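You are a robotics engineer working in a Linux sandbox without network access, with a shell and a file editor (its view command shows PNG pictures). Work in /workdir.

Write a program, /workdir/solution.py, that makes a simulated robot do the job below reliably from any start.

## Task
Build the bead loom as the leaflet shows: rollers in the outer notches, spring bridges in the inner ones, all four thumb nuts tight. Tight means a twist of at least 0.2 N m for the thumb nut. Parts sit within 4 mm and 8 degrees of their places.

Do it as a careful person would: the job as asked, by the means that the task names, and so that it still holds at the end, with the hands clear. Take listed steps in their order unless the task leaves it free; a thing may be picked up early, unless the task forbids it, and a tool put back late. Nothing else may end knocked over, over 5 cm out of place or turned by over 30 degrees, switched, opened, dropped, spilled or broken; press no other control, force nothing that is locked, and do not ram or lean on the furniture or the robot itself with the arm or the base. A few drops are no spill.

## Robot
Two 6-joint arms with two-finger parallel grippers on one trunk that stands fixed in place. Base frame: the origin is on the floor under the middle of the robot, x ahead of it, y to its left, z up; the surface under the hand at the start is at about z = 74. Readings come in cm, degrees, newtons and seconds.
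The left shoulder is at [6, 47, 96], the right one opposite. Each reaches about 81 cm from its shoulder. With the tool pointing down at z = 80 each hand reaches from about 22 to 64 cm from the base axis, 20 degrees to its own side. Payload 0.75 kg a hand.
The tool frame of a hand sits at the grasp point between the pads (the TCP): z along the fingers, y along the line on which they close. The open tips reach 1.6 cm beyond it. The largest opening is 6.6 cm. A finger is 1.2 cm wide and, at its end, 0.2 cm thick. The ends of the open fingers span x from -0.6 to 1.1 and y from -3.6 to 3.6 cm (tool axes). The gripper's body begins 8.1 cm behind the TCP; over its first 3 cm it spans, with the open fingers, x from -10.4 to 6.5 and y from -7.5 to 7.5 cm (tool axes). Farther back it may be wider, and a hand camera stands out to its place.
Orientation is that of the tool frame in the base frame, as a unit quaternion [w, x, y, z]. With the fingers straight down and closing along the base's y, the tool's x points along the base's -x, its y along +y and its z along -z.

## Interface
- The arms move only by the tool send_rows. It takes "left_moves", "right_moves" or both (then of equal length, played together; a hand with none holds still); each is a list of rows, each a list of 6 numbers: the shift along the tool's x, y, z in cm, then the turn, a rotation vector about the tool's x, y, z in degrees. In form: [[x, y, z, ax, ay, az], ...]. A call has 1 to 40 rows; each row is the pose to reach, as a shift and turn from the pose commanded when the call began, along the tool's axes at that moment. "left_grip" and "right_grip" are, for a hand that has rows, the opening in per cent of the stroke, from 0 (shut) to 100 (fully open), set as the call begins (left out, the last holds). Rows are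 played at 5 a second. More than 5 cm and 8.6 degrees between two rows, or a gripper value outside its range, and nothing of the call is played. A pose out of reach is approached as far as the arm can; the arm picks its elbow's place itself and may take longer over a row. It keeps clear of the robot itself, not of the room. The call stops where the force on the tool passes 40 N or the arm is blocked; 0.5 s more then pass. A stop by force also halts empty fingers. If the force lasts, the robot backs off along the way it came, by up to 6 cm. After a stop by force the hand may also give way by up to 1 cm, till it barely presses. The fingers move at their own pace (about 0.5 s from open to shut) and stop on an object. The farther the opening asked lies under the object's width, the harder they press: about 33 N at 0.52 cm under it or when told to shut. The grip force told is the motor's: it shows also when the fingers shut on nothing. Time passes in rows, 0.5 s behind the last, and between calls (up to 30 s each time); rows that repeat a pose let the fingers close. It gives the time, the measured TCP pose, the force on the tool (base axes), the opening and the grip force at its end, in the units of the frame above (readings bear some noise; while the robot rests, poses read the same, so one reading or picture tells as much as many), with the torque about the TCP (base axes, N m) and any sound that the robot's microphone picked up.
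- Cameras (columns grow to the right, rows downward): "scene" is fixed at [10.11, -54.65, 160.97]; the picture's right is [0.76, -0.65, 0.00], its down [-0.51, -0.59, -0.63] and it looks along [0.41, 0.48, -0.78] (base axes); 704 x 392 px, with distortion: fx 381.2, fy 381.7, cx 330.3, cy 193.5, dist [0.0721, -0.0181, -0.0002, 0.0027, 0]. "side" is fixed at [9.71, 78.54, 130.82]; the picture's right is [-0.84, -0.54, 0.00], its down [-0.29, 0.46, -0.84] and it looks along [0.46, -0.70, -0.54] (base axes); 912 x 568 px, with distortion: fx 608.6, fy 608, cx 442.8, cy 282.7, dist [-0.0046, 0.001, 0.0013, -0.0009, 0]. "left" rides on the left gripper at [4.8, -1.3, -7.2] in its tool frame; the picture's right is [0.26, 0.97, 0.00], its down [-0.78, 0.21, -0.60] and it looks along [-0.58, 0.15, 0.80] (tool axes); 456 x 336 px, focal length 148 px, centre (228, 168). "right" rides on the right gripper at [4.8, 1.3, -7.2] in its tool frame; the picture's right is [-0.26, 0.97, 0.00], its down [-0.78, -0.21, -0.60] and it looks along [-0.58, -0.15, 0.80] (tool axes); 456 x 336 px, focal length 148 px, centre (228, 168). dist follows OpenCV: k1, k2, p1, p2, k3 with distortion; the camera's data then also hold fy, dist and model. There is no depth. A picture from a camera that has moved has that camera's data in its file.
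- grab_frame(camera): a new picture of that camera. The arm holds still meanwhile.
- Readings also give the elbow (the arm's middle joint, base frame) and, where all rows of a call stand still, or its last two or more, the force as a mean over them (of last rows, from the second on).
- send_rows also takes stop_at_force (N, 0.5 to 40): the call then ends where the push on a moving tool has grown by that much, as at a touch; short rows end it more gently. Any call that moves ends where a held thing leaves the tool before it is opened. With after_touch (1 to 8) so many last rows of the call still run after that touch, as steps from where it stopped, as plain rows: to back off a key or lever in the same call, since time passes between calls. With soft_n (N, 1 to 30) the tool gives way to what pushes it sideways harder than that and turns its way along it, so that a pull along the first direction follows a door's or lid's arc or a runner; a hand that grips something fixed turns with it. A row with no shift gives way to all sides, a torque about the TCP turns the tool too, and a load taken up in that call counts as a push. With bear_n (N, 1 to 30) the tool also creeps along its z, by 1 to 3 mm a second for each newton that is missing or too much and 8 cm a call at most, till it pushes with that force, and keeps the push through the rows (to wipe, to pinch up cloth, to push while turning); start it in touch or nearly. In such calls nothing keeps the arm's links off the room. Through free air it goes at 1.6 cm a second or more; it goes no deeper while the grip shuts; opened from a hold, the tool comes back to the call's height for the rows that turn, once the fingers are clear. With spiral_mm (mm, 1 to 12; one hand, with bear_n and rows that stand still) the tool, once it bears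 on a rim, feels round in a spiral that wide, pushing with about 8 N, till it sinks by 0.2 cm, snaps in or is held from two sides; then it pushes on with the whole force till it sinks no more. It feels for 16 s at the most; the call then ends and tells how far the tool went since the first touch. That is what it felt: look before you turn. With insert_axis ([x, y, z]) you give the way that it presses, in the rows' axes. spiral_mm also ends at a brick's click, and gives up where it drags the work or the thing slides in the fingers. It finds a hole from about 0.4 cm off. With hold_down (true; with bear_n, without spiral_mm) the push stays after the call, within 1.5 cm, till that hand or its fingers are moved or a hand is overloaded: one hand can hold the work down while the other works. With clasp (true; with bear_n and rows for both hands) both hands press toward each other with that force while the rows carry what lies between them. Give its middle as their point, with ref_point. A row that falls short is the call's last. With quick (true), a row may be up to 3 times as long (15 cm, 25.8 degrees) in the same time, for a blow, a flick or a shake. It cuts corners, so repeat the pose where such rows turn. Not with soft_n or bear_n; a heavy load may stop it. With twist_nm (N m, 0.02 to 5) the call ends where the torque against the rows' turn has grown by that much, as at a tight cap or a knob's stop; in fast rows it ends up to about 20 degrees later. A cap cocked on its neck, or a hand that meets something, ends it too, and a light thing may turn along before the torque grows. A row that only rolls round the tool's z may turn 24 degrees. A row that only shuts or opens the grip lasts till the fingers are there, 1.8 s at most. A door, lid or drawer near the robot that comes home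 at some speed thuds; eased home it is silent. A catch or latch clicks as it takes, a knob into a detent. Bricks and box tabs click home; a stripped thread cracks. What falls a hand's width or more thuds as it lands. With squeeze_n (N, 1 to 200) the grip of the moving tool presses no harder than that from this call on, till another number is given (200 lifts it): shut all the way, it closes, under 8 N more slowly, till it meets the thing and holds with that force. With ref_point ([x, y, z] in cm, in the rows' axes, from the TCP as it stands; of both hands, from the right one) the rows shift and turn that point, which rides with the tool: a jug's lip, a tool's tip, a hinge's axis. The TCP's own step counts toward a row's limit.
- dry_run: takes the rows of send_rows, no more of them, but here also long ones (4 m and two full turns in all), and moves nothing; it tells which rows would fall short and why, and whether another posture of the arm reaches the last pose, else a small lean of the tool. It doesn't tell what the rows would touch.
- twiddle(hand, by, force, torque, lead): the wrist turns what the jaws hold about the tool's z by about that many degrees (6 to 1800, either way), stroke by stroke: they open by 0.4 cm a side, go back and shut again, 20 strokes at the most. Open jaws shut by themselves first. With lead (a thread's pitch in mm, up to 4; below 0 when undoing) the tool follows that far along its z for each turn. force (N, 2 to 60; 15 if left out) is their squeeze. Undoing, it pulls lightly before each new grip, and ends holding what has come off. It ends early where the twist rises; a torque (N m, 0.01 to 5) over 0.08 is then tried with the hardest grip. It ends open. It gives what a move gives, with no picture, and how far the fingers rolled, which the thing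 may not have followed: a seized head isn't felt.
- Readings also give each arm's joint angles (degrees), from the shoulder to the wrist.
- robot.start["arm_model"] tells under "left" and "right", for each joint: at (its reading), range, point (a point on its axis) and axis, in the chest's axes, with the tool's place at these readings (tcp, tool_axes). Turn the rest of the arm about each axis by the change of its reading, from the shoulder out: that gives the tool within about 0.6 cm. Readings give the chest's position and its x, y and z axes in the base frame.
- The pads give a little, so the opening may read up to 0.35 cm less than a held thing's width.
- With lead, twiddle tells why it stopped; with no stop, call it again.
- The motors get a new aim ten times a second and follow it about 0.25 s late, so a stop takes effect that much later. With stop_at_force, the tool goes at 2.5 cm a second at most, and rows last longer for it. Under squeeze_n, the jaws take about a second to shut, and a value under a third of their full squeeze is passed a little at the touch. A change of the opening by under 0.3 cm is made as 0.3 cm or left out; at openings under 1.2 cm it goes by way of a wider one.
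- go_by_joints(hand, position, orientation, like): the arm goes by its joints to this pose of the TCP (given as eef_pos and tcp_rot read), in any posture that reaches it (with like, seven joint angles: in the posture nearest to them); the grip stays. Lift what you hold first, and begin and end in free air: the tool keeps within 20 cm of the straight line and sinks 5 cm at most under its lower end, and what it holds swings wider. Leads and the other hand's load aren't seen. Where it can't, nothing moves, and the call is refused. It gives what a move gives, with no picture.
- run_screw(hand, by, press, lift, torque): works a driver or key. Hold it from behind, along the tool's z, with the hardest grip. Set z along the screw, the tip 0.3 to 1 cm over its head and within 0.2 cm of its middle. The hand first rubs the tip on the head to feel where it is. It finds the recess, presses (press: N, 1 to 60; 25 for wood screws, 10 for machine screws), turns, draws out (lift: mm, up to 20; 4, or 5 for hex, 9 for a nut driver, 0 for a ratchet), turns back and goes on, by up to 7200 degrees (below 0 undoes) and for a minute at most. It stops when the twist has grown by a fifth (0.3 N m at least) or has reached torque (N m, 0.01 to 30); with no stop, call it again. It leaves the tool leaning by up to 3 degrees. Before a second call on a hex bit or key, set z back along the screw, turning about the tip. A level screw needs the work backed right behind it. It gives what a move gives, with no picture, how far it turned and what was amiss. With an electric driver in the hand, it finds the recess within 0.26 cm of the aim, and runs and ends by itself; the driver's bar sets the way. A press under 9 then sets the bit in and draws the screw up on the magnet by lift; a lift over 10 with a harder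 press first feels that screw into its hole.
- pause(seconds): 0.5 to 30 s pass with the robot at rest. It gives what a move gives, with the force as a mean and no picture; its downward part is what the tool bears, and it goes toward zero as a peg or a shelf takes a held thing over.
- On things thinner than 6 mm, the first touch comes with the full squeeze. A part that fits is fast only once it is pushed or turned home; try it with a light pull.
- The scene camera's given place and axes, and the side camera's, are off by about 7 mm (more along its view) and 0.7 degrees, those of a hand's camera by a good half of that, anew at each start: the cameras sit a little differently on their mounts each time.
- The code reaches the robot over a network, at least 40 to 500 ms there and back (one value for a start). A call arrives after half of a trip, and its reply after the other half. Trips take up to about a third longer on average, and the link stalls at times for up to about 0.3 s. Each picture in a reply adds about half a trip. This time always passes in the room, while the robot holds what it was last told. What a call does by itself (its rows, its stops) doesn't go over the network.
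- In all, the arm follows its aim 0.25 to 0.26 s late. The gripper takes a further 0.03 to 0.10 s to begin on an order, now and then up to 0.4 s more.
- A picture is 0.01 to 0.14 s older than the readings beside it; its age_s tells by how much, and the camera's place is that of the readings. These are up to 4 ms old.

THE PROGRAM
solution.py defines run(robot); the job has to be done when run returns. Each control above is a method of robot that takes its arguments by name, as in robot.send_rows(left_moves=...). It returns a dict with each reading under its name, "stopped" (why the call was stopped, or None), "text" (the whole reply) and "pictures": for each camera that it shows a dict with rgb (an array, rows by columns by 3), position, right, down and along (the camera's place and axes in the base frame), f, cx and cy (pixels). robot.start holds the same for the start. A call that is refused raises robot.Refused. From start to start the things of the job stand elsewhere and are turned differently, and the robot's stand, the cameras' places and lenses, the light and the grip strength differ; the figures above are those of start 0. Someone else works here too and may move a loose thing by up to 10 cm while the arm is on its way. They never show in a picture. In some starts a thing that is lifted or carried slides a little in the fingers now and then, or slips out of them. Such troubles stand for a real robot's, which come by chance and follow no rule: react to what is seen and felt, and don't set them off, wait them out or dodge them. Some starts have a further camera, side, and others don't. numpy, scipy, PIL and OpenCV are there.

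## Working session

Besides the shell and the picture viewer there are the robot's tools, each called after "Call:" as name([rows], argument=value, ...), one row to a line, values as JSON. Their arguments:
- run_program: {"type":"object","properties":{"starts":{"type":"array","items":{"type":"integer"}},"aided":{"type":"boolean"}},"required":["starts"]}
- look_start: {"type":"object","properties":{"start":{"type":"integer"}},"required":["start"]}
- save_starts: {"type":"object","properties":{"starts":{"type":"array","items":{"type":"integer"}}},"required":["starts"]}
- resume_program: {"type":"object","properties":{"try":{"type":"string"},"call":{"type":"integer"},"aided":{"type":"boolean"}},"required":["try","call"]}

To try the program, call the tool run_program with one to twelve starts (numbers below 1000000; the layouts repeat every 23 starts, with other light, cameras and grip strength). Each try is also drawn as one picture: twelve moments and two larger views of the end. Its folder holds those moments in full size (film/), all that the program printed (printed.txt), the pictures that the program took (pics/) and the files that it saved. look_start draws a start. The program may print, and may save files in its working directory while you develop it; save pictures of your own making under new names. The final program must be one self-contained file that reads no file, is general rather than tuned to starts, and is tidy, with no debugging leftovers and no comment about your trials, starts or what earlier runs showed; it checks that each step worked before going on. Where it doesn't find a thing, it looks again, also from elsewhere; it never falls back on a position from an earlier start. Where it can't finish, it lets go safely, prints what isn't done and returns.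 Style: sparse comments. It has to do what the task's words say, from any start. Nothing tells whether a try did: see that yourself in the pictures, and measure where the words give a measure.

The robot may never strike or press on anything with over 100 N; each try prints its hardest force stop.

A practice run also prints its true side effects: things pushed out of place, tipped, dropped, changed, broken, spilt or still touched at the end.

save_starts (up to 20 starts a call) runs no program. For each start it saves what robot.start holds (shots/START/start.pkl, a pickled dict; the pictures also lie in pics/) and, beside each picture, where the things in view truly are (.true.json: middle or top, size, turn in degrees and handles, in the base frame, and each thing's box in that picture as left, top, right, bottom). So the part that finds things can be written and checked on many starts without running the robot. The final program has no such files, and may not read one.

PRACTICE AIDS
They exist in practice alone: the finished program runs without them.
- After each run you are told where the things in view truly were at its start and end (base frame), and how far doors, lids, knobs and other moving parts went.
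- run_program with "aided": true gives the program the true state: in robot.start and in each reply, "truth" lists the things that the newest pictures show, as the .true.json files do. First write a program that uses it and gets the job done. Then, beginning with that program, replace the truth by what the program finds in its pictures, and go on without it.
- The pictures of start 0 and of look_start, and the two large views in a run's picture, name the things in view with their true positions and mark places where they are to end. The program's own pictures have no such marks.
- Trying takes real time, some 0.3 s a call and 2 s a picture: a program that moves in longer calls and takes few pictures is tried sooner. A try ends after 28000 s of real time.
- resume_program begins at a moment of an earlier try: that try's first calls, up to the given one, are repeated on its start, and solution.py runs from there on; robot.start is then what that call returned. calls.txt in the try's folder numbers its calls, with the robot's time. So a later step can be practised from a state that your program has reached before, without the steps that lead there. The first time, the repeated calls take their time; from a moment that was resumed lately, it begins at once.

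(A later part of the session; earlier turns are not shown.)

```bash
cd /workdir; cat src/a_math.py src/b_shapes.py src/c_arm.py src/d_net.py
```

```text
import base64
import collections
import functools
import itertools
import zlib

import cv2
import numpy as np
from scipy import ndimage
from scipy.spatial.distance import cdist
from scipy.spatial.transform import Rotation

X, Y, Z = np.eye(3)


class Trouble(Exception):
    """A step did not work."""


def unit(v):
    return v / (np.linalg.norm(v, axis=-1, keepdims=True) + 1e-12)


def rot(v):
    """Rotation matrix of a rotation vector in degrees."""
    return cv2.Rodrigues(np.radians(np.asarray(v, float)))[0]


def rotvec(R):
    return np.degrees(Rotation.from_matrix(R[:3, :3]).as_rotvec())


def pose(p=(0, 0, 0), R=None):
    T = np.eye(4)
    T[:3, 3] = p
    if R is not None:
        T[:3, :3] = R
    return T


def inv(T):
    return pose(-T[:3, :3].T @ T[:3, 3], T[:3, :3].T)


def apply(T, P):
    return np.asarray(P, float) @ T[:3, :3].T + T[:3, 3]


def shifted(T, d):
    return pose(T[:3, 3] + d, T[:3, :3])


def frame(y, z):
    """Axes with exactly this z and with y as near to the given one as can be."""
    z = unit(np.asarray(z, float))
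    x = unit(np.cross(y, z))
    return np.column_stack([x, np.cross(z, x), z])


def angle(a, b):
    return np.degrees(np.arctan2(np.linalg.norm(np.cross(a, b)), np.dot(a, b)))


def gap(A, B):
    return np.linalg.norm(A[:3, 3] - B[:3, 3]), np.linalg.norm(rotvec(A[:3, :3].T @ B[:3, :3]))


def heading(deg):
    return np.array([np.cos(np.radians(deg)), np.sin(np.radians(deg)), 0.0])


def downward(yaw):
    """Tool axes with the fingers down and the camera looking along this heading."""
    return frame(heading(yaw + 90), -Z)


def grid(*spans):
    return np.stack(np.meshgrid(*spans, indexing='ij'), -1)


# ---------------------------------------------------------------- shapes (cm)

class Shape:
    """A union of boxes (low, high) and rods (axis, centre, radius, half length), with the edges that show."""

    def __init__(self, boxes=(), rods=(), holes=(), step=0.25):
        self.boxes = np.array(boxes, float).reshape(-1, 2, 3)
        self.rods = [(a, np.array(c, float), r, h) for a, c, r, h in rods]
        self.step = step
        edges = [self.creases()] if len(boxes) else []
        for a, c, r, h in self.rods:
            edges += [self.ring(a, c + s * h * np.eye(3)[a], r) for s in (-1, 1)]
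        edges += [self.ring(2, np.array(c, float), r) for c, r in holes]
        self.edges = np.vstack(edges)
        self.low, self.high = self.edges[:, :3].min(0), self.edges[:, :3].max(0)
        self.middle = (self.low + self.high) / 2
        self.radius = np.linalg.norm(self.high - self.low) / 2
        self.pieces = [grid(*box.T).reshape(-1, 3) for box in self.boxes]
        self.pieces += [np.vstack([self.ring(a, c + s * h * np.eye(3)[a], r)[:, :3] for s in (-1, 1)])
                        for a, c, r, h in self.rods]
        self.corners = np.vstack(self.pieces)
        P = np.random.default_rng(0).uniform(self.low, self.high, (600, 3))
        self.filling = P[self.distance(P) < 0][:120]

    def along(self, a, b):
        n = max(1, round(np.linalg.norm(b - a) / self.step))
        return np.hstack([a + np.outer((np.arange(n) + 0.5) / n, b - a), np.tile((b - a) / n, (n, 1))])

    def ring(self, axis, centre, radius):
        n = max(10, round(2 * np.pi * radius / self.step))
        t = np.arange(n)[:, None] * 2 * np.pi / n
        u, v = np.eye(3)[axis - 2], np.eye(3)[axis - 1]
        return np.hstack([centre + radius * (np.cos(t) * u + np.sin(t) * v),
                          2 * np.pi * radius / n * (np.cos(t) * v - np.sin(t) * u)])

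    def creases(self):
        cuts = [np.unique(self.boxes[:, :, i].round(4)) for i in range(3)]
        out = []
        for a in range(3):
            u, v, w = np.eye(3)[[a - 2, a - 1, a]]
            probes = 0.01 * np.array([u + v, u - v, -u - v, v - u])
            for s, t, i in itertools.product(cuts[a - 2], cuts[a - 1], range(len(cuts[a]) - 1)):
                p, q = (s * u + t * v + c * w for c in cuts[a][i:i + 2])
                P = ((p + q) / 2 + probes)[:, None]
                if ((P > self.boxes[:, 0]) & (P < self.boxes[:, 1])).all(2).any(1).sum() % 2:
                    out.append(self.along(p, q))
        return np.vstack(out)

    def outline(self, eye):
        """Points and tangents of all edges, with the rods' contours as seen from the eye."""
        out = [self.edges]
        for a, c, r, h in self.rods:
            w = np.eye(3)[a]
            v = (eye - c) * (1 - w)
            k = r / (np.linalg.norm(v) + 1e-9)
            for s in (-1, 1) if k < 1 else ():
                p = c + r * (k * unit(v) + s * np.sqrt(1 - k * k) * np.cross(w, unit(v)))
                out.append(self.along(p - h * w, p + h * w))
        return np.vstack(out)

    def hit(self, eye, D, shrink=0.0):
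        """Where the rays eye + t D first enter the shape; inf where they miss it."""
        D = np.where(np.abs(D) < 1e-9, 1e-9, D)
        best = np.full(len(D), np.inf)
        for low, high in self.boxes:
            a, b = (low + shrink - eye) / D, (high - shrink - eye) / D
            t0, t1 = np.minimum(a, b).max(1), np.maximum(a, b).min(1)
            best = np.where((t0 < t1) & (t0 > 0), np.minimum(best, t0), best)
        for k, c, r, h in self.rods:
            e, flat = eye - c, 1 - np.eye(3)[k]
            A, B = (D * D) @ flat, D @ (e * flat)
            root = np.sqrt(np.maximum(B * B - A * (e * e @ flat - (r - shrink) ** 2), 0))
            a, b = (shrink - h - e[k]) / D[:, k], (h - shrink - e[k]) / D[:, k]
            t0 = np.maximum((-B - root) / A, np.minimum(a, b))
            t1 = np.minimum((root - B) / A, np.maximum(a, b))
            best = np.where((t0 < t1) & (t0 > 0), np.minimum(best, t0), best)
        return best

    def distance(self, P):
        """Signed distance of points from the surface."""
        q = [np.maximum(low - P, P - high) for low, high in self.boxes]
        for k, c, r, h in self.rods:
            e = P - c
            q.append(np.stack([np.hypot(e[:, k - 1], e[:, k - 2]) - r, np.abs(e[:, k]) - h,
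                               np.full(len(P), -9.0)], 1))
        q = np.array(q)
        return (np.linalg.norm(np.maximum(q, 0), axis=2) + np.minimum(q.max(2), 0)).min(0)


def block(x, y, z):
    """A box from three spans; a single number is a half width."""
    return np.array([(-s, s) if np.isscalar(s) else sorted(s) for s in (x, y, z)]).T


TABLE, MAT = 74.0, 0.8
STUD_X, STUD_Y, STUD_TOP, PLATE, POCKET = 10.0, 4.8, 8.9, 1.95, 1.5
NOTCH_X, NOTCH_Z, SEAT_Z = 1.9, 4.12, 4.97
SIGNS = (-1, 1)

SHAPES = {
    'base': Shape(
        [block(14.5, 6.7, (0, POCKET)), block(14.5, STUD_Y - 1.0, (0, PLATE)), block(STUD_X - 3.6, 6.7, (0, PLATE))]
        + [block(14.5, (s * (STUD_Y + 1.0), s * 6.7), (0, PLATE)) for s in SIGNS]
        + [block((s * (STUD_X + 3.6), s * 14.5), 6.7, (0, PLATE)) for s in SIGNS],
        [(2, (s * STUD_X, t * STUD_Y, (STUD_TOP + POCKET) / 2), 0.25, (STUD_TOP - POCKET) / 2)
         for s in SIGNS for t in SIGNS], step=0.45),
    'mat': Shape([block(11.8, 10.3, (0, 0.5)), block(11.4, 10.1, (0, MAT))], step=0.7),
    'leaflet': Shape([block((0, 0.2), 21.0, (0, 29.8))], step=1.0),
    'chocks': Shape([block(2.0, (s * 1.15, s * 1.45), (0, 0.7)) for s in SIGNS]),
    'cheek': Shape(
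        [block(3.5, 0.9, (0, NOTCH_Z)), block(NOTCH_X - 0.48, 0.9, (0, SEAT_Z))]
        + [block((s * (NOTCH_X + 0.48), s * 3.5), 0.9, (0, SEAT_Z)) for s in SIGNS]
        + [block((s * 3.07, s * 3.5), 0.9, (0, 5.5)) for s in SIGNS],
        holes=[((0, 0, SEAT_Z), 0.34), ((0, 0, 0), 0.34)]),
    'roller': Shape(rods=[(0, (0, 0, 0), 1.1, 3.7), (0, (0, 0, 0), 0.39, 6.0)]),
    'bridge': Shape([block(3.7, 0.6, (0, 2.4)), block(5.8, 0.4, (0, 0.8))], [(0, (0, 0, 2.57), 0.33, 3.15)]),
    'bar': Shape([block(2.9, 0.9, (0, 1.1))], holes=[((0, 0, 1.1), 0.34), ((0, 0, 0), 0.34)]),
    'nut': Shape(rods=[(2, (0, 0, 0.93), 1.25, 0.47), (2, (0, 0, 0.23), 0.7, 0.23)],
                 holes=[((0, 0, 1.4), 0.3), ((0, 0, 0), 0.3)], step=0.2),
}


# ---------------------------------------------------------------- arm geometry

TIP = np.array([0.34, 0.0, 1.6])
OPEN = 6.6


def finger(opening, side, lengths):
    """Corners of one finger's cross-sections at these distances from its end."""
    return np.array([[x, side * (opening / 2 + y), TIP[2] - s] for s in lengths
                     for x, y in ((-0.146 - 0.353 * s, 0.096 * s), (0.828 + 0.204 * s, 0.096 * s),
                                  (0.828 + 0.204 * s, 0.16 + 0.42 * s), (-0.146 - 0.353 * s, 0.16 + 0.42 * s))])


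class Chain:
    """An arm's kinematics, and the slack between the pose that it reads and its true one."""

    FLANGE = np.column_stack([-Z, Y, X])
    LIMITS = np.array([[-100, -100, 20, -100, 12, -168], [170, 100, 150, 100, 118, 168]])
    # joint offsets, sag of three joints, shoulder place, tool shift and lean
    SLACK = np.array([1.5, 1.5, 2.0, 3.5, 3.5, 3.5, 0.4, 0.4, 0.6, 0.3, 0.3, 0.5, 0.08, 0.08, 0.15, 0.2, 0.2])

    def __init__(self, start, name):
        model = start['arm_model'][name]
        P = np.array(model['point'])
        self.name, self.side = name, 1 if name == 'left' else -1
        self.shoulder = P[1] + start['chest position']
        self.links = [np.linalg.norm(v) for v in (P[3] - P[1], P[5] - P[3], model['tcp'] - P[5])]
        self.slack = np.zeros(len(self.SLACK))
        self.mount = None

    def joints(self, T):
        """The six joint angles for a pose, or for each of an array of poses."""
        a, b, c = self.links
        w = T[..., :3, 3] - c * T[..., :3, 2] - self.shoulder
        d = np.linalg.norm(w, axis=-1, keepdims=True)
        waist = np.arctan2(w[..., 1:2], w[..., :1])
        lift = -np.arcsin(w[..., 2:] / d) - np.arccos(np.clip((d * d + a * a - b * b) / (2 * d * a), -1, 1))
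        elbow = np.arccos(np.clip((d * d - a * a - b * b) / (2 * a * b), -1, 1))
        fore = np.cos(lift + elbow) * (np.cos(waist) * X + np.sin(waist) * Y) - np.sin(lift + elbow) * Z
        across = np.cos(waist) * Y - np.sin(waist) * X
        W = np.stack([fore, across, np.cross(fore, across)], -2) @ T[..., :3, :3] @ self.FLANGE.T
        wrist = [np.arctan2(W[..., 1, :1], -W[..., 2, :1]), np.arccos(np.clip(W[..., 0, :1], -1, 1)),
                 np.arctan2(W[..., 0, 1:2], W[..., 0, 2:])]
        return np.degrees(np.concatenate([waist, lift, elbow] + wrist, -1))

    def forward(self, q):
        upper = rot(Z * q[0]) @ rot(Y * q[1])
        fore = upper @ rot(Y * q[2])
        hand = fore @ rot(X * q[3]) @ rot(Y * q[4]) @ rot(X * q[5])
        return pose(self.shoulder + np.array([upper[:, 0], fore[:, 0], hand[:, 0]]).T @ self.links, hand @ self.FLANGE)

    def stretch(self, P):
        """How far the wrist is from the shoulder when the tool points down at these points."""
        return np.linalg.norm(P + self.links[2] * Z - self.shoulder, axis=-1)

    def strain(self, T):
        """The cost of a true pose near the arm's limits; inf beyond them."""
        q = self.joints(T) - self.slack[:6]
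        spare = np.minimum(q - self.LIMITS[0], self.LIMITS[1] - q)
        cost = 0.5 * np.maximum(15 - spare, 0).sum(-1) + 0.03 * (np.abs(q[..., 3]) + np.abs(q[..., 5]))
        return np.where(spare.min(-1) < 0, np.inf, cost)

    def true(self, reading, slack=None):
        s = self.slack if slack is None else slack
        q = self.joints(reading)
        upper, fore, hand = np.cos(np.radians([q[1], q[1] + q[2], q[1] + q[2] + q[4]]))
        q = q + s[:6] + [0, s[6] * 2 * (upper + fore - 1.6), s[7] * 3 * (fore - 0.9), 0, s[8] * hand, 0]
        return shifted(self.forward(q), s[9:12]) @ pose(s[12:15], rot([s[15], s[16], 0]))

    def aim(self, T):
        """The reading at which the tool truly is at T."""
        A = T
        for _ in range(3):
            B = self.true(A)
            A = pose(A[:3, 3] + T[:3, 3] - B[:3, 3], T[:3, :3] @ B[:3, :3].T @ A[:3, :3])
        return A


# ---------------------------------------------------------------- telling what each pixel shows

CLASSES = ['other', 'table', 'mat', 'leaflet', 'base', 'cheek', 'roller', 'bridge', 'bar', 'nut', 'finger']
CLASS = {name: i for i, name in enumerate(CLASSES)}
# kernel size, channels in, channels out
LAYERS = [(3, 12, 24), (3, 24, 24), (1, 96, 32), (3, 32, 32), (1, 128, 40), (3, 40, 40), (1, 160, 40),
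          (3, 40, 40), (3, 40, 40), (3, 40, 40), (1, 40, 40), (3, 40, 40), (1, 40, 32), (3, 32, 32),
          (1, 32, 24), (3, 24, 24), (1, 24, 4 * len(CLASSES))]


class Segmenter:
    """A small U-net that gives each class's probability at each pixel of a hand camera's picture."""

    def __init__(self, packed):
        data, self.layers = zlib.decompress(base64.b85decode(''.join(packed.split()))), []
        for k, m, n in LAYERS:
            scale, bias = np.frombuffer(data, np.float16, 2 * n).astype(np.float32).reshape(2, n)
            self.layers.append((np.frombuffer(data, np.int8, k * k * m * n, 4 * n).reshape(k, k, m, n) * scale, bias))
            data = data[4 * n + k * k * m * n:]

    def __call__(self, rgb):
        layers = iter(self.layers)

        def convolve(x, stride=1):
            kernel, bias = next(layers)
            k, (h, w, _) = len(kernel), x.shape
            x = np.pad(x, [(k // 2 * stride,) * 2] * 2 + [(0, 0)])
            return sum(x[i * stride:, j * stride:][:h, :w] @ kernel[i, j] for i in range(k) for j in range(k)) + bias

        def layer(x, stride=1):
            return np.maximum(convolve(x, stride), 0)

        def fold(x):
            h, w, c = x.shape
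            return x.reshape(h // 2, 2, w // 2, 2, c).swapaxes(1, 2).reshape(h // 2, w // 2, 4 * c)

        rows, columns, _ = rgb.shape
        x = np.log(np.pad(rgb, [(0, -rows % 16), (0, -columns % 16), (0, 0)], 'edge') + np.float32(12))
        grey = x.mean(2, keepdims=True)
        x, skips = 1.5 * (grey - 4.6) + 4 * (x - grey), []
        for _ in range(3):
            x = layer(fold(x))
            x = x + layer(x)
            skips.append(x)
        x = layer(fold(x))
        for stride in (1, 2, 4):
            x = x + layer(x, stride)
        for skip in skips[::-1]:
            x = skip + cv2.resize(convolve(x), skip.shape[1::-1], interpolation=cv2.INTER_LINEAR)
            x = x + layer(x)
        h, w, _ = x.shape
        x = convolve(x).reshape(h, w, 2, 2, -1).transpose(4, 0, 2, 1, 3).reshape(-1, 2 * h, 2 * w)[:, :rows, :columns]
        x = np.exp(x - x.max(0))
        return x / x.sum(0)
```

```bash
cd /workdir; cat src/e_fit.py src/f_scene.py
```

```text
# ---------------------------------------------------------------- fitting shapes to pictures

ORIGIN = np.array([45.0, 0.0, TABLE])
VIEW_PLAY = np.array([0.2, 0.2, 0.2, 0.5, 0.5, 0.4])


def screw(T, x, about=ORIGIN):
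    R = rot(x[3:])
    return pose(about + R @ (T[:3, 3] - about) + x[:3], frame(*(R @ T[:3, 1:3]).T))


def lever(point):
    """Turns a small motion about ORIGIN into the same motion about this point."""
    A = np.eye(6)
    A[:3, 3:] = np.radians(np.cross(np.eye(3), point - ORIGIN)).T
    return A


def offset(A, B, point=(0, 0, 0)):
    """Shift (of a point that rides along) and turn that lead from pose A to pose B."""
    return np.r_[apply(B, point) - apply(A, point), rotvec(B[:3, :3] @ A[:3, :3].T)]


def sample(image, u):
    u = u.astype(np.float32)
    values = cv2.remap(image, u[..., 0], u[..., 1], cv2.INTER_LINEAR, borderMode=cv2.BORDER_REPLICATE)
    return values.astype(np.float32)


def best_peak(g, steps, liking):
    """Per row, the place and height of the best liked peak of g."""
    top = (g[:, 1:-1] >= g[:, :-2]) & (g[:, 1:-1] > g[:, 2:])
    j = (top * liking[:, 1:-1]).argmax(1) + 1
    i = np.arange(len(j))
    a, b, c = g[i, j - 1], g[i, j], g[i, j + 1]
    fine = np.clip(0.5 * (a - c) / np.minimum(a - 2 * b + c, -1e-6), -0.5, 0.5)
    return steps[j] + fine * (steps[1] - steps[0]), b * top[i, j - 1]


class Body:
    """A thing with its pose T: in the room, or relative to the body or the arm that it is on."""

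    def __init__(self, kind, T, on=None):
        self.kind, self.shape, self.T, self.on = kind, SHAPES[kind], T, on

    def carrier(self, view=None):
        if self.on is None:
            return np.eye(4)
        if isinstance(self.on, Body):
            return self.on.T
        return view.tool if view is not None and view.arm is self.on else self.on.tool()

    def pose(self, view=None):
        return self.carrier(view) @ self.T

    def centre(self):
        return apply(self.pose(), self.shape.middle)


class View:
    """A hand camera's picture, with what each pixel shows and the tool's pose as far as it is known."""

    def __init__(self, picture, arm, reading, opening, prob):
        self.arm, self.reading, self.opening = arm, reading, opening
        self.f, self.centre = picture['f'], np.array([picture['cx'], picture['cy']])
        self.rgb, self.levels = picture['rgb'], np.round(255 * prob).astype(np.uint8)
        self.size = np.array(self.rgb.shape[1::-1])
        self.clear = cv2.erode(1 - self.share('finger'), np.ones((4, 4)))
        self.tool = arm.true(reading)

    def share(self, *kinds):
        return self.levels[[CLASS[kind] for kind in kinds]].sum(0, dtype=np.float32) / 255

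    def camera(self):
        return self.tool @ self.arm.mount

    def project(self, P, camera=None):
        Q = apply(inv(self.camera() if camera is None else camera), P)
        return self.f * Q[..., :2] / np.maximum(Q[..., 2:], 0.5) + self.centre, Q[..., 2]

    def inside(self, u, depth, margin=2):
        return (depth > 1.5) & (u >= margin).all(-1) & (u < self.size - 1 - margin).all(-1)

    def rays(self, u):
        return np.concatenate([(u - self.centre) / self.f, np.ones_like(u[..., :1])], -1) @ self.camera()[:3, :3].T

    def mask(self, body):
        out, T, C = np.zeros(self.size[::-1], np.uint8), body.pose(self), self.camera()
        for piece in body.shape.pieces:
            u, depth = self.project(apply(T, piece), C)
            if depth.min() > 1:
                cv2.fillConvexPoly(out, cv2.convexHull(np.round(u * 16).astype(np.int32)), 1, shift=4)
        return out

    def votes(self, kind, explained=()):
        """Per pixel, how much speaks for a part of this kind and how much against; what may hide it is neither."""
        own = self.share(kind)
        for body in explained:
            own = own * (1 - cv2.dilate(self.mask(body), np.ones((5, 5))))
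        return own, self.share('table', 'mat', 'leaflet', 'base') + 0.5 * self.share('other')

    def shows(self, P, others):
        """Which of these points lie in the picture with none of the bodies before them."""
        C = self.camera()
        keep, D = self.inside(*self.project(P, C)), P - C[:3, 3]
        towards = unit(D)
        for other in others if keep.any() else ():
            S = other.pose(self)
            near = np.linalg.norm(np.cross(towards, apply(S, other.shape.middle) - C[:3, 3]), axis=1)
            m = keep & (near < other.shape.radius)
            if m.any():
                keep[m] = other.shape.hit(apply(inv(S), C[:3, 3]), D[m] @ S[:3, :3], 0.05) > 0.99
        return keep

    def fill(self, body, others):
        """How much of the body the picture shows as a thing of its kind, and how much of it is in sight."""
        P = apply(body.pose(self), body.shape.filling)
        u = self.project(P)[0][None]
        free = self.shows(P, [b for b in others if b is not body]) * sample(self.clear, u)
        return (free * sample(self.levels[CLASS[body.kind]], u) / 255).mean(), free.mean()

    def edges(self, body, others):
        """The body's visible edge points: place, pixel, normal, length in pixels, and whether on its outline."""
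        C, T = self.camera(), body.pose(self)
        eye = apply(inv(T), C[:3, 3])
        E = body.shape.outline(eye)
        P = apply(T, E[:, :3])
        u, depth = self.project(P, C)
        keep = self.inside(u, depth)
        keep[keep] = body.shape.hit(eye, E[keep, :3] - eye, 0.03) > 1
        keep[keep] = self.shows(P[keep], [b for b in others if b is not body])
        E, P, u = E[keep], P[keep], u[keep]
        t = (self.project(P + 0.1 * E[:, 3:] @ T[:3, :3].T, C)[0] - u) * 10
        n = unit(t[:, ::-1] * [1, -1])
        hits = np.isfinite(body.shape.hit(eye, self.rays(np.vstack([u + 0.6 * n, u - 0.6 * n])) @ T[:3, :3]))
        ahead, behind = hits.reshape(2, -1)
        n[ahead & ~behind] *= -1
        return P, u, n, np.linalg.norm(t, axis=1), ahead != behind

    def match(self, body, others, reach):
        """How far the picture's edges lie from the body's: rows of d(pixel)/d(motion), gaps, weights, lengths."""
        P, u, n, length, rim = self.edges(body, others)
        coarse = reach > 4
        if coarse:
            P, u, n, length, rim = P[rim], u[rim], n[rim], length[rim], rim[rim]
        if not len(P):
            return np.zeros((0, 6)), np.zeros(0), np.zeros(0), np.zeros(0)
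        steps = np.arange(-reach - 1, reach + 1.01, 1.0 if coarse else 0.5)
        line = u[:, None] + steps[:, None] * n[:, None]
        clear = sample(self.clear, line)
        own = sample(self.levels[CLASS[body.kind]], line) / 255
        g = np.maximum(own[:, :-2] - own[:, 2:], 0) * rim[:, None] * (1.0 if coarse else 0.4)
        if not coarse:
            beside = n[:, None, ::-1] * [1, -1]
            colour = sum(sample(self.rgb, line + k * beside) for k in (-1, 0, 1)) / 3
            change = colour[:, 2:] - colour[:, :-2]
            change = change + 1.5 * (change - change.mean(2, keepdims=True))
            g = g + np.linalg.norm(change, axis=2) / (colour.mean((1, 2))[:, None] + 25)
        g = g * clear[:, 1:-1]
        d, height = best_peak(g, steps[1:-1], np.sqrt(np.minimum(g, 0.6)) * np.exp(-(steps[1:-1] / reach) ** 2 * 1.4))
        length = np.minimum(length, 4) / 3 * clear[:, len(steps) // 2]
        C = self.camera()
        Q = apply(inv(C), P)
        J = (n @ C[:3, :2].T - (n * Q[:, :2]).sum(1, keepdims=True) / Q[:, 2:] * C[:3, 2]) * self.f / Q[:, 2:]
        return np.hstack([J, np.radians(np.cross(P - ORIGIN, J))]), d, length * np.clip((height - 0.04) / 0.14, 0, 1), length

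    def support(self, body, others):
        """How much of the body's visible edge length the picture bears out, and that length."""
        _, d, weight, length = self.match(body, others, 2)
        return weight @ np.exp(-d * d / 1.0), length.sum()


def adjust(views, bodies, priors, reaches, scene=None, play=1.0, calibrate=False):
    """Moves the views and the bodies in priors {body: (pose, spreads, axes)} till the bodies' edges fit the pictures.

    With play 0 the views stay; with calibrate the arms' slack is fitted too. Gives each free body's covariance.
    """
    scene = bodies if scene is None else scene
    arms = list(dict.fromkeys(v.arm for v in views)) if calibrate else []
    slots, size = {}, 0
    for thing, n in [(b, 6) for b in priors] + [(v, 6) for v in views if play] + [(a, len(Chain.SLACK)) for a in arms]:
        slots[thing], size = np.arange(size, size + n), size + n
    for reach in reaches:
        H0, g0 = np.zeros((size, size)), np.zeros(size)

        def lean_on(index, A, error, spread):
            H0[np.ix_(index, index)] += A.T @ (A / spread[:, None] ** 2)
            g0[index] += A.T @ (error / spread ** 2)

        for body, (T, spread, axes) in priors.items():
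            K = np.kron(np.eye(2), axes.T)
            now = body.pose(views[0])
            lean_on(slots[body], K @ lever(apply(now, body.shape.middle)),
                    K @ offset(now, body.carrier(views[0]) @ T, body.shape.middle), np.array(spread, float))
        for v in views if play else ():
            expected = v.arm.true(v.reading)
            index, A = slots[v], lever(apply(v.tool, -8 * Z))
            if calibrate:
                moved = [offset(expected, v.arm.true(v.reading, v.arm.slack + 0.01 * e), -8 * Z) * -100
                         for e in np.eye(len(Chain.SLACK))]
                index, A = np.r_[index, slots[v.arm]], np.hstack([A, np.transpose(moved)])
            lean_on(index, A, offset(v.tool, expected, -8 * Z), VIEW_PLAY * play)
        for a in arms:
            lean_on(slots[a], np.eye(len(a.slack)), -a.slack, Chain.SLACK)

        terms = []
        for v, body in itertools.product(views, bodies):
            movers = [(body, 1), (body.on, 1), (v, -1)] if not isinstance(body.on, Chain) else [(body, 1)]
            movers = [(m, s) for m, s in movers if m in slots and not isinstance(m, Chain)]
            if movers:
                J, d, weight, _ = v.match(body, scene, reach)
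                if weight.any():
                    terms.append((np.concatenate([slots[m] for m, _ in movers]),
                                  np.hstack([s * J for _, s in movers]), d, weight))
        x = np.zeros(size)
        for scale in (0.6, 0.35, 0.25):
            H, g = H0.copy(), g0.copy()
            for index, A, d, weight in terms:
                w = weight / (1 + ((d - A @ x[index]) / (scale * reach + 0.1)) ** 2) / (0.8 + 0.3 * reach) ** 2
                H[np.ix_(index, index)] += A.T @ (A * w[:, None])
                g[index] += A.T @ (w * d)
            x = np.linalg.solve(H, g)
        moved = {b: inv(b.carrier(views[0])) @ screw(b.pose(views[0]), x[slots[b]]) for b in priors}
        for body, T in moved.items():
            body.T = T
        for v in views if play else ():
            v.tool = screw(v.tool, x[slots[v]])
        for a in arms:
            a.slack = a.slack + x[slots[a]]
    cover = np.linalg.inv(H)
    levers = {b: lever(apply(b.pose(views[0]), b.shape.middle)) for b in priors}
    return {b: A @ cover[np.ix_(slots[b], slots[b])] @ A.T for b, A in levers.items()}


def refit_held(part, view, trust):
    """Finds a part in the fingers anew; a new pose has to fit better than the old one by the share trust."""
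    gain = 2 * view.share(part.kind) + view.share('finger') - 1

    def slid(x, z, pitch):
        return Body(part.kind, pose(TIP, rot(Y * pitch)) @ pose([x, 0, z] - TIP) @ part.T, part.on)

    @functools.cache
    def cover(slide):
        return gain[view.mask(slid(*slide)) > 0].sum()

    def worth(body):
        found, length = view.support(body, [])
        return found - 0.4 * length + 0.01 * gain[view.mask(body) > 0].sum() + trust * length * (body is part)

    best, tries = (0, 0, 0), [slid(0, 0, 0)]
    for size in (0.75, 0.25):
        for _ in range(4):
            best = max(map(tuple, best + size * grid([0, -1, 1], [0, -1, 1], [0, -16, 16]).reshape(-1, 3)), key=cover)
    tries.append(slid(*best))
    for body in tries:
        adjust([view], [body], {body: (body.T, [0.4, 0.06, 0.4, 2, 8, 2], view.tool[:3, :3])}, [6, 4, 3, 2, 2], play=0)
    part.T = max([part] + [b for b in tries if np.dot(view.fill(b, []), (1, -0.35)) > 0], key=worth).T


def find_mount(views, given):
    """Where the camera truly sits on the hand, from the outlines of the fingers."""
    sides = [(0, 1), (1, 2), (2, 3), (3, 0), (0, 4), (1, 5), (2, 6), (3, 7)]

    def outline(v):
        ends = []
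        for s in SIGNS:
            V = finger(v.opening, s, (0, 4.2))
            ring = cv2.convexHull(v.project(V, given)[0].astype(np.float32), returnPoints=False).ravel()
            ends += [V[[a, b]] for a, b in zip(ring, np.roll(ring, -1)) if (a, b) in sides or (b, a) in sides]
        P, D = [], []
        for a, b in ends:
            pixels = np.linalg.norm(np.diff(v.project(np.array([a, b]), given)[0], axis=0))
            share = np.arange(2, pixels - 1.9, 2.0) / pixels
            P.append(a + np.outer(share, b - a))
            D.append(np.tile(b - a, (len(share), 1)))
        P, D = np.vstack(P), np.vstack(D)
        t = v.project(P + 0.01 * D, given)[0] - v.project(P, given)[0]
        return P, unit(t[:, ::-1] * [1, -1])

    def camera(x):
        return screw(given, x, given[:3, 3])

    marks = [(v, *outline(v)) for v in views]
    darks = [cv2.GaussianBlur(v.share('finger'), (0, 0), 1.5) for v in views[:3]]

    def contrast(shift):
        total = 0
        for (v, P, n), dark in zip(marks, darks):
            u = v.project(P, shifted(given, shift))[0]
            total += (sample(dark, (u - 3 * n)[None]) - sample(dark, (u + 3 * n)[None])).sum()
        return total

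    across = np.arange(-1.0, 1.1, 0.25)
    x = np.r_[max((given[:3, :3] @ d for d in itertools.product(across, across, 2 * across)), key=contrast), 0, 0, 0]
    spread = np.array([0.5, 0.5, 0.6, 0.25, 0.25, 0.25])
    for reach in (6, 4, 3, 2, 2):
        H, g = np.diag(spread ** -2), -x / spread ** 2
        for v, P, n in marks:
            u = v.project(P, camera(x))[0]
            steps = np.arange(-reach - 1, reach + 1.01, 0.5)
            grey = sample(v.rgb, u[:, None] + steps[:, None] * n[:, None]).mean(2)
            rise = grey[:, 2:] - grey[:, :-2]
            d, height = best_peak(rise, steps[1:-1], rise / (grey[:, :-2] + 30))
            A = np.transpose([((v.project(P, camera(x + 0.01 * e))[0] - u) * n).sum(1) * 100 for e in np.eye(6)])
            w = (height > 12) / (1 + (d / (0.3 * reach)) ** 2) / 4
            H, g = H + A.T @ (A * w[:, None]), g + A.T @ (w * d)
        x = x + np.linalg.solve(H, g)
    return camera(x)


def given_mount(picture, reading):
    return inv(reading) @ pose(picture['position'], frame(picture['down'], picture['along']))


def reading_of(state, name):
    w, x, y, z = state[name + '_tcp_rot']
    return pose(state[name + '_eef_pos'], Rotation.from_quat([x, y, z, w]).as_matrix())


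# ---------------------------------------------------------------- what stands on the table

COUNTS = {'cheek': 4, 'roller': 2, 'bridge': 2, 'bar': 4, 'nut': 4}
# the ways that a part can rest, as turns from its upright pose
UPRIGHT, ON_SIDE, ON_END, UPSIDE_DOWN = np.eye(3), rot(X * 90), rot(Y * 90), rot(X * 180)
RESTS = {'cheek': [UPRIGHT, ON_SIDE, ON_END, UPSIDE_DOWN], 'roller': [UPRIGHT], 'bridge': [UPRIGHT, ON_SIDE],
         'bar': [UPRIGHT, ON_SIDE], 'nut': [UPRIGHT, ON_END, UPSIDE_DOWN]}
# the rests in which a part may be set down on its way to a seat, the most useful first
STAGES = {'cheek': [UPRIGHT, ON_END, ON_SIDE], 'roller': [UPRIGHT], 'bridge': [UPRIGHT], 'bar': [UPRIGHT],
          'nut': [UPRIGHT, ON_END]}
CELL, LOW_THINGS = 0.5, 8
AREA = np.arange(14, 92, CELL), np.arange(-76, 76, CELL)


def pooled(views, fields, P):
    """Mean over the views of each one's (for, against) at the points P, with the near views counting most."""
    total, flat = 0, P.reshape(len(P), -1, 3)
    for v, field in zip(views, fields):
        u, depth = v.project(flat)
        weight = v.inside(u, depth) * (15 / np.maximum(np.linalg.norm(flat - v.camera()[:3, 3], axis=-1), 15)) ** 2
        total = total + weight * np.array([sample(f, u) for f in field])
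    return (total[0] / (total.sum(0) + 0.02)).reshape(P.shape[:-1]), total.sum(0).reshape(P.shape[:-1])


def nearest_views(views, point, count):
    """The views that show this point best."""
    def worth(v):
        u, depth = v.project(point + grid(*[[-1.5, 1.5]] * 3).reshape(1, -1, 3))
        return (v.inside(u, depth) * sample(v.clear, u)).mean() / np.linalg.norm(point - v.camera()[:3, 3])
    worths = np.array([worth(v) for v in views])
    return [views[i] for i in np.argsort(-worths)[:count] if worths[i] > 0.3 * worths.max()]


class Scene:
    """The base, the mats, the parts, and a map of everything else."""

    def __init__(self, views, before=None):
        self.views, self.parts = list(views), []
        self.base, = self.find_plates('base', 1, PLATE)
        if before:
            same_way = self.base.T[:3, 0] @ before.base.T[:3, 0] > 0
            before.base.T = self.base.T @ pose(R=rot(Z * (0 if same_way else 180)))
            self.base, self.parts = before.base, [b for b in before.parts if b.on]
        self.mats = self.find_plates('mat', 2, MAT)
        self.calibrate([24, 20, 16, 12, 9, 7, 5, 4, 3])
        self.find_parts(self.views)
        self.calibrate([3, 2, 2])
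        self.map_clutter()

    def bodies(self):
        return [self.base] + self.mats + self.parts

    def chocks(self):
        """The rails for a roller on the outer side of each mat."""
        middle = sum(m.T[1, 3] for m in self.mats) / 2
        return [Body('chocks', m.T @ pose([-3.9, 7.5 * np.sign(m.T[1, 3] - middle), MAT])) for m in self.mats]

    def loose(self):
        return [b for b in self.parts if b.on is None]

    def seated(self):
        return [b for b in self.parts if b.on is self.base]

    def lacks(self, kind):
        return sum(b.kind == kind for b in self.parts) < COUNTS[kind]

    def find_plates(self, kind, count, height):
        G = grid(*AREA, [TABLE + height])[:, :, 0]
        share, _ = pooled(self.views, [(v.share(kind), v.share('table')) for v in self.views], G)
        gain, found = (share - 0.4).astype(np.float32), []
        window = grid(*[np.arange(-17, 17.1, CELL)] * 2, [0.5]).reshape(-1, 3)
        yaws = np.arange(-90, 90, 5)
        stamps = [(SHAPES[kind].distance(window @ rot(Z * yaw)) < 0).reshape(69, 69).astype(np.float32) for yaw in yaws]
        for _ in range(count):
            scores = np.array([cv2.filter2D(gain, -1, stamp) for stamp in stamps])
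            k, i, j = np.unravel_index(scores.argmax(), scores.shape)
            found.append(Body(kind, pose([*G[i, j, :2], TABLE], rot(Z * yaws[k]))))
            gain[np.linalg.norm(G - G[i, j], axis=-1) < 18] = -1
        return found

    def floor(self, P):
        """Height of the table, mat or base under these points."""
        z = np.full(len(P), TABLE)
        for body, top in [(m, MAT) for m in self.mats] + [(self.base, PLATE)]:
            z[(np.abs(apply(inv(body.T), P)[:, :2]) < body.shape.high[:2]).all(1)] = TABLE + top
        return z

    def resting(self, kind, R, point):
        """The pose in which a part with these axes lies over this point."""
        shape = SHAPES[kind]
        P = (shape.edges[::3, :3] - shape.middle) @ R.T + [*point[:2], 0]
        return pose([*point[:2], (self.floor(P) - P[:, 2]).max()] - R @ shape.middle, R)

    def prior(self, body, across=1.0, turn=15.0):
        """What is known of a pose without a picture: it lies level, unless it is perched or leans on an edge."""
        if body.kind not in COUNTS:
            level = pose([*body.T[:2, 3], TABLE], frame(body.T[:3, 1], Z))
            return level, [across, across, 0.02, 0.05, 0.05, turn], np.eye(3)
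        R = body.T[:3, :3]
        up = R[2] * [0, 1, 1] if body.kind == 'roller' else max(np.r_[np.eye(3), -np.eye(3)], key=R[2].dot)
        if body.kind == 'nut' and not up[2]:
            up = R[2] * [1, 1, 0]
        lean = np.cross(R @ unit(up), Z)
        level = self.resting(body.kind, rot(unit(lean) * angle(R @ up, Z)) @ R, body.centre())
        if body.T[2, 3] > level[2, 3] + 1.8:
            return body.T, [0.3, 0.3, 0.2, 4, 4, 6], np.eye(3)
        rim = apply(level, (body.shape.corners - body.shape.middle) * 1.25 + body.shape.middle)
        if np.ptp(self.floor(rim)) > 0:
            return body.T, [across, across, 0.3, 10, 10, turn], np.eye(3)
        return level, [across, across, 0.08, 2, 2, turn], np.eye(3)

    def calibrate(self, reaches):
        for reach in reaches:
            priors = {b: self.prior(b, 3.0) for b in [self.base] + self.mats + self.loose()}
            adjust(self.views, list(priors) + self.seated(), priors, [reach], play=max(1.0, reach / 6), calibrate=True)

    def judge(self, body, views, votes):
        """The area (cm2) by which the views bear a part out, that as a share of its own, and its edges' share."""
        gain = area = weights = 0
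        for v, (pro, contra) in zip(views, votes):
            m = v.mask(body) > 0
            depth = max(v.project(apply(body.pose(v), body.shape.middle))[1], 4)
            weight = np.linalg.norm(body.centre() - v.camera()[:3, 3]) ** -2
            gain += (pro[m].sum() - contra[m].sum()) * (depth / v.f) ** 2 * weight
            area += (pro[m].sum() + contra[m].sum()) * (depth / v.f) ** 2 * weight
            weights += weight
        found, length = np.sum([v.support(body, self.bodies()) for v in views], 0)
        return gain / weights, gain / (area + 0.1 * weights), found / (length + 1)

    def locate(self, kind, point, views, guess=None):
        """The pose in which a part near this point fits the views best, with its judgement."""
        shape, step = SHAPES[kind], 0.3
        views = nearest_views(views, point, 5)
        votes = [v.votes(kind, self.parts) for v in views]
        if not views:
            return None, (0, 0, 0)
        slide = int((0.5 * shape.radius + 0.6) / step)
        span = np.arange(-slide - shape.radius // step - 2, slide + shape.radius // step + 3) * step
        G = grid(point[0] + span, point[1] + span, TABLE + np.arange(0, 10, step))
        share, seen = pooled(views, votes, G)
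        gain = (share - 0.5) * np.minimum(seen * 20, 1)
        slides = grid(*[np.arange(-slide, slide + 1)] * 2, [0]).reshape(-1, 3)
        tries = []
        for rest in RESTS[kind] + [rot(X * 35)] * (kind == 'nut'):
            turns = []
            for yaw in range(0, 360, 15) if kind != 'nut' else range(0, 360 if abs(rest[2, 2]) < 0.9 else 1, 30):
                R = rot(Z * yaw) @ rest
                cells = np.round((apply(self.resting(kind, R, point), shape.filling) - G[0, 0, 0]) / step).astype(int)
                scores = gain[tuple((cells + slides[:, None]).T)].mean(0)
                turns.append((scores.max(), self.resting(kind, R, point + step * slides[scores.argmax()])))
            turns.sort(key=lambda t: -t[0])
            other = [t for t in turns if 70 < gap(t[1], turns[0][1])[1] and t[0] > turns[0][0] - 0.1]
            tries += turns[:1] + other[:1] * (rest is not UPRIGHT)
        results = []
        tries += [] if guess is None else [(max(t[0] for t in tries), guess)]
        for score, T in tries:
            if score > max(t[0] for t in tries) - 0.3:
                body = Body(kind, T)
                for reach in (7, 5, 3, 2):
                    adjust(views, [body], {body: self.prior(body)}, [reach], self.bodies(), play=0)
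                results.append((body, self.judge(body, views, votes)))
        most = max(r[1][0] for r in results)
        return max(results, key=lambda r: r[1][0] / max(most, 0.1) + 0.5 * r[1][1] + r[1][2]
                   + 0.1 * (r[0].T[2, 2] > 0.6))

    def find_parts(self, views):
        """Adds the missing parts that these views show."""
        for kind in COUNTS:
            G = grid(*AREA, [TABLE + MAT / 2 + SHAPES[kind].middle[2] + (kind == 'roller')])[:, :, 0]
            untried, failures = np.ones(G.shape[:2]), 0
            while self.lacks(kind) and failures < 3:
                share, _ = pooled(views, [v.votes(kind, self.parts) for v in views], G)
                share = ndimage.gaussian_filter(share, 1.0 if kind == 'nut' else 1.8) * untried
                peak = G[np.unravel_index(share.argmax(), share.shape)]
                if share.max() < 0.15:
                    break
                body, (_, fill, edges) = self.locate(kind, peak, views)
                untried[np.linalg.norm(G - peak, axis=-1) < 1.5] = 0
                if fill > 0.35 and edges > 0.25:
                    self.parts.append(body)
                else:
                    failures += 1

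    def find_leaflet(self):
        """Fits the leaflet, beginning with the line along which it meets the table."""
        G = grid(*AREA, [TABLE + 0.5])[:, :, 0]
        paper = pooled(self.views, [(v.share('leaflet'), v.share('table', 'mat')) for v in self.views], G)[0] > 0.7
        foot = G[paper & (np.cumsum(paper, 0) == 1)]
        if len(foot) < 20:
            raise Trouble('the leaflet is not in sight')
        a, b = (np.median(half, 0) for half in np.array_split(foot[foot[:, 1].argsort()], 2))
        leaflet = Body('leaflet', pose((a + b) / 2, frame(b - a, Z) @ rot(Y * 28)))
        for reach in (30, 24, 18, 12, 8, 6, 5):
            adjust(self.views, [leaflet], {leaflet: (leaflet.T, [3, 3, 0.3, 0.5, 5, 5], np.eye(3))}, [reach], play=0)
        return leaflet

    def map_clutter(self):
        """Distances from the low things around, by carving away all that the views see through."""
        G = grid(AREA[0][::2], AREA[1][::2], TABLE + np.arange(0.5, LOW_THINGS))
        solids = [v.share('other', 'leaflet') for v in self.views]
        share, seen = pooled(self.views, [(s * v.clear, (1 - s) * v.clear) for s, v in zip(solids, self.views)], G)
        bare = (share[:, :, 0] < 0.5) & (seen[:, :, 0] > 0.02)
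        middle = np.abs(G[0, :, 0, 1] - self.base.T[1, 3]) < 35
        self.front = G[np.argmax(bare[:, middle].mean(1) > 0.7), 0, 0, 0]
        solid = np.cumprod(share * (seen + 0.02) >= 0.8 * seen, axis=2) > 0
        solid[G[:, 0, 0, 0] < self.front + 4] = False
        solid = np.pad(ndimage.binary_opening(solid, np.ones((2, 2, 1))), [(0, 0), (0, 0), (0, 8)])
        self.field = ndimage.distance_transform_edt(~solid) - ndimage.distance_transform_edt(solid) + solid - 0.5
        self.corner, self.leaflet = G[0, 0, 0].copy(), self.find_leaflet()

    def clutter(self, P):
        low = ndimage.map_coordinates(self.field, (P - self.corner).T, order=1, mode='nearest')
        return np.minimum(low, self.leaflet.shape.distance(apply(inv(self.leaflet.T), P)) - 0.7)

    def room(self, P, skip=None):
        """How far each of these points is from everything but the part that is skipped."""
        d = np.minimum(P[:, 2] - TABLE, self.clutter(P))
        for body in self.bodies() + self.chocks():
            if skip not in (body, body.on or body) and not isinstance(body.on, Chain):
                Q = apply(inv(body.pose()), P)
                near = np.maximum(body.shape.low - Q, Q - body.shape.high).max(1) < np.minimum(d, 5)
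                if near.any():
                    d[near] = np.minimum(d[near], body.shape.distance(Q[near]))
        return d

    def in_sight(self, body, view):
        """The share of a part's picture that is its own kind, or None where the view doesn't tell."""
        u, depth = view.project(apply(body.pose(view), body.shape.filling))
        pro, contra = (sample(f, u[None])[0] * view.inside(u, depth) for f in view.votes(body.kind))
        return pro.sum() / (pro + contra).sum() if (pro + contra).mean() > 0.5 and depth.max() < 35 else None

    def update(self, view):
        """Fits a new view, and with it the things that it shows. Tells whether the base is where it is believed."""
        seen = {b: self.in_sight(b, view) for b in self.loose()}
        self.parts = [b for b in self.parts if seen.get(b) is None or seen[b] > 0.2]
        tool, poses = view.tool, {b: b.T for b in self.bodies()}
        for search in (False, True):
            if search:
                adjust([view], [self.base], {self.base: self.prior(self.base, 3)}, [24, 18, 13, 10], self.bodies(), play=0)
            priors = {b: self.prior(b, 0.2, 3) for b in self.loose() if seen[b] is not None}
            priors[self.base] = self.prior(self.base, 0.5, 3)
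            priors.update({m: self.prior(m, 0.1, 0.3) for m in self.mats})
            adjust([view], list(priors) + self.seated(), priors, [8, 5, 3, 2, 2], self.bodies())
            found, length = view.support(self.base, self.bodies())
            if found > 0.4 * length - 15:
                return True
            view.tool = tool
            for body, T in poses.items():
                body.T = T
        return False

    def free_spots(self, radius, skip):
        """Level spots on the table, the mats or the base's middle with this much room around them."""
        G = grid(np.arange(self.front + 6, 62, 1.5), np.arange(-46, 46, 1.5), [0.0]).reshape(-1, 3)
        G[:, 2] = self.floor(G)
        ring = np.array([heading(a) * r for a in range(0, 360, 30) for r in (0.5, 1)])
        P = (G[:, None] + radius * ring).reshape(-1, 3)
        level = (self.floor(P) == P[:, 2]).reshape(len(G), -1).all(1)
        for chocks in self.chocks():
            level &= np.linalg.norm(G - chocks.centre(), axis=1) > radius + 4
        G = G[level]
        P = (G[:, None] + (radius + 1.2) * ring + 1.2 * Z).reshape(-1, 3)
        return G[(self.room(P, skip).reshape(len(G), -1) > 1.0).all(1) & (self.room(G + 1.2 * Z, skip) > 1.0)]
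```

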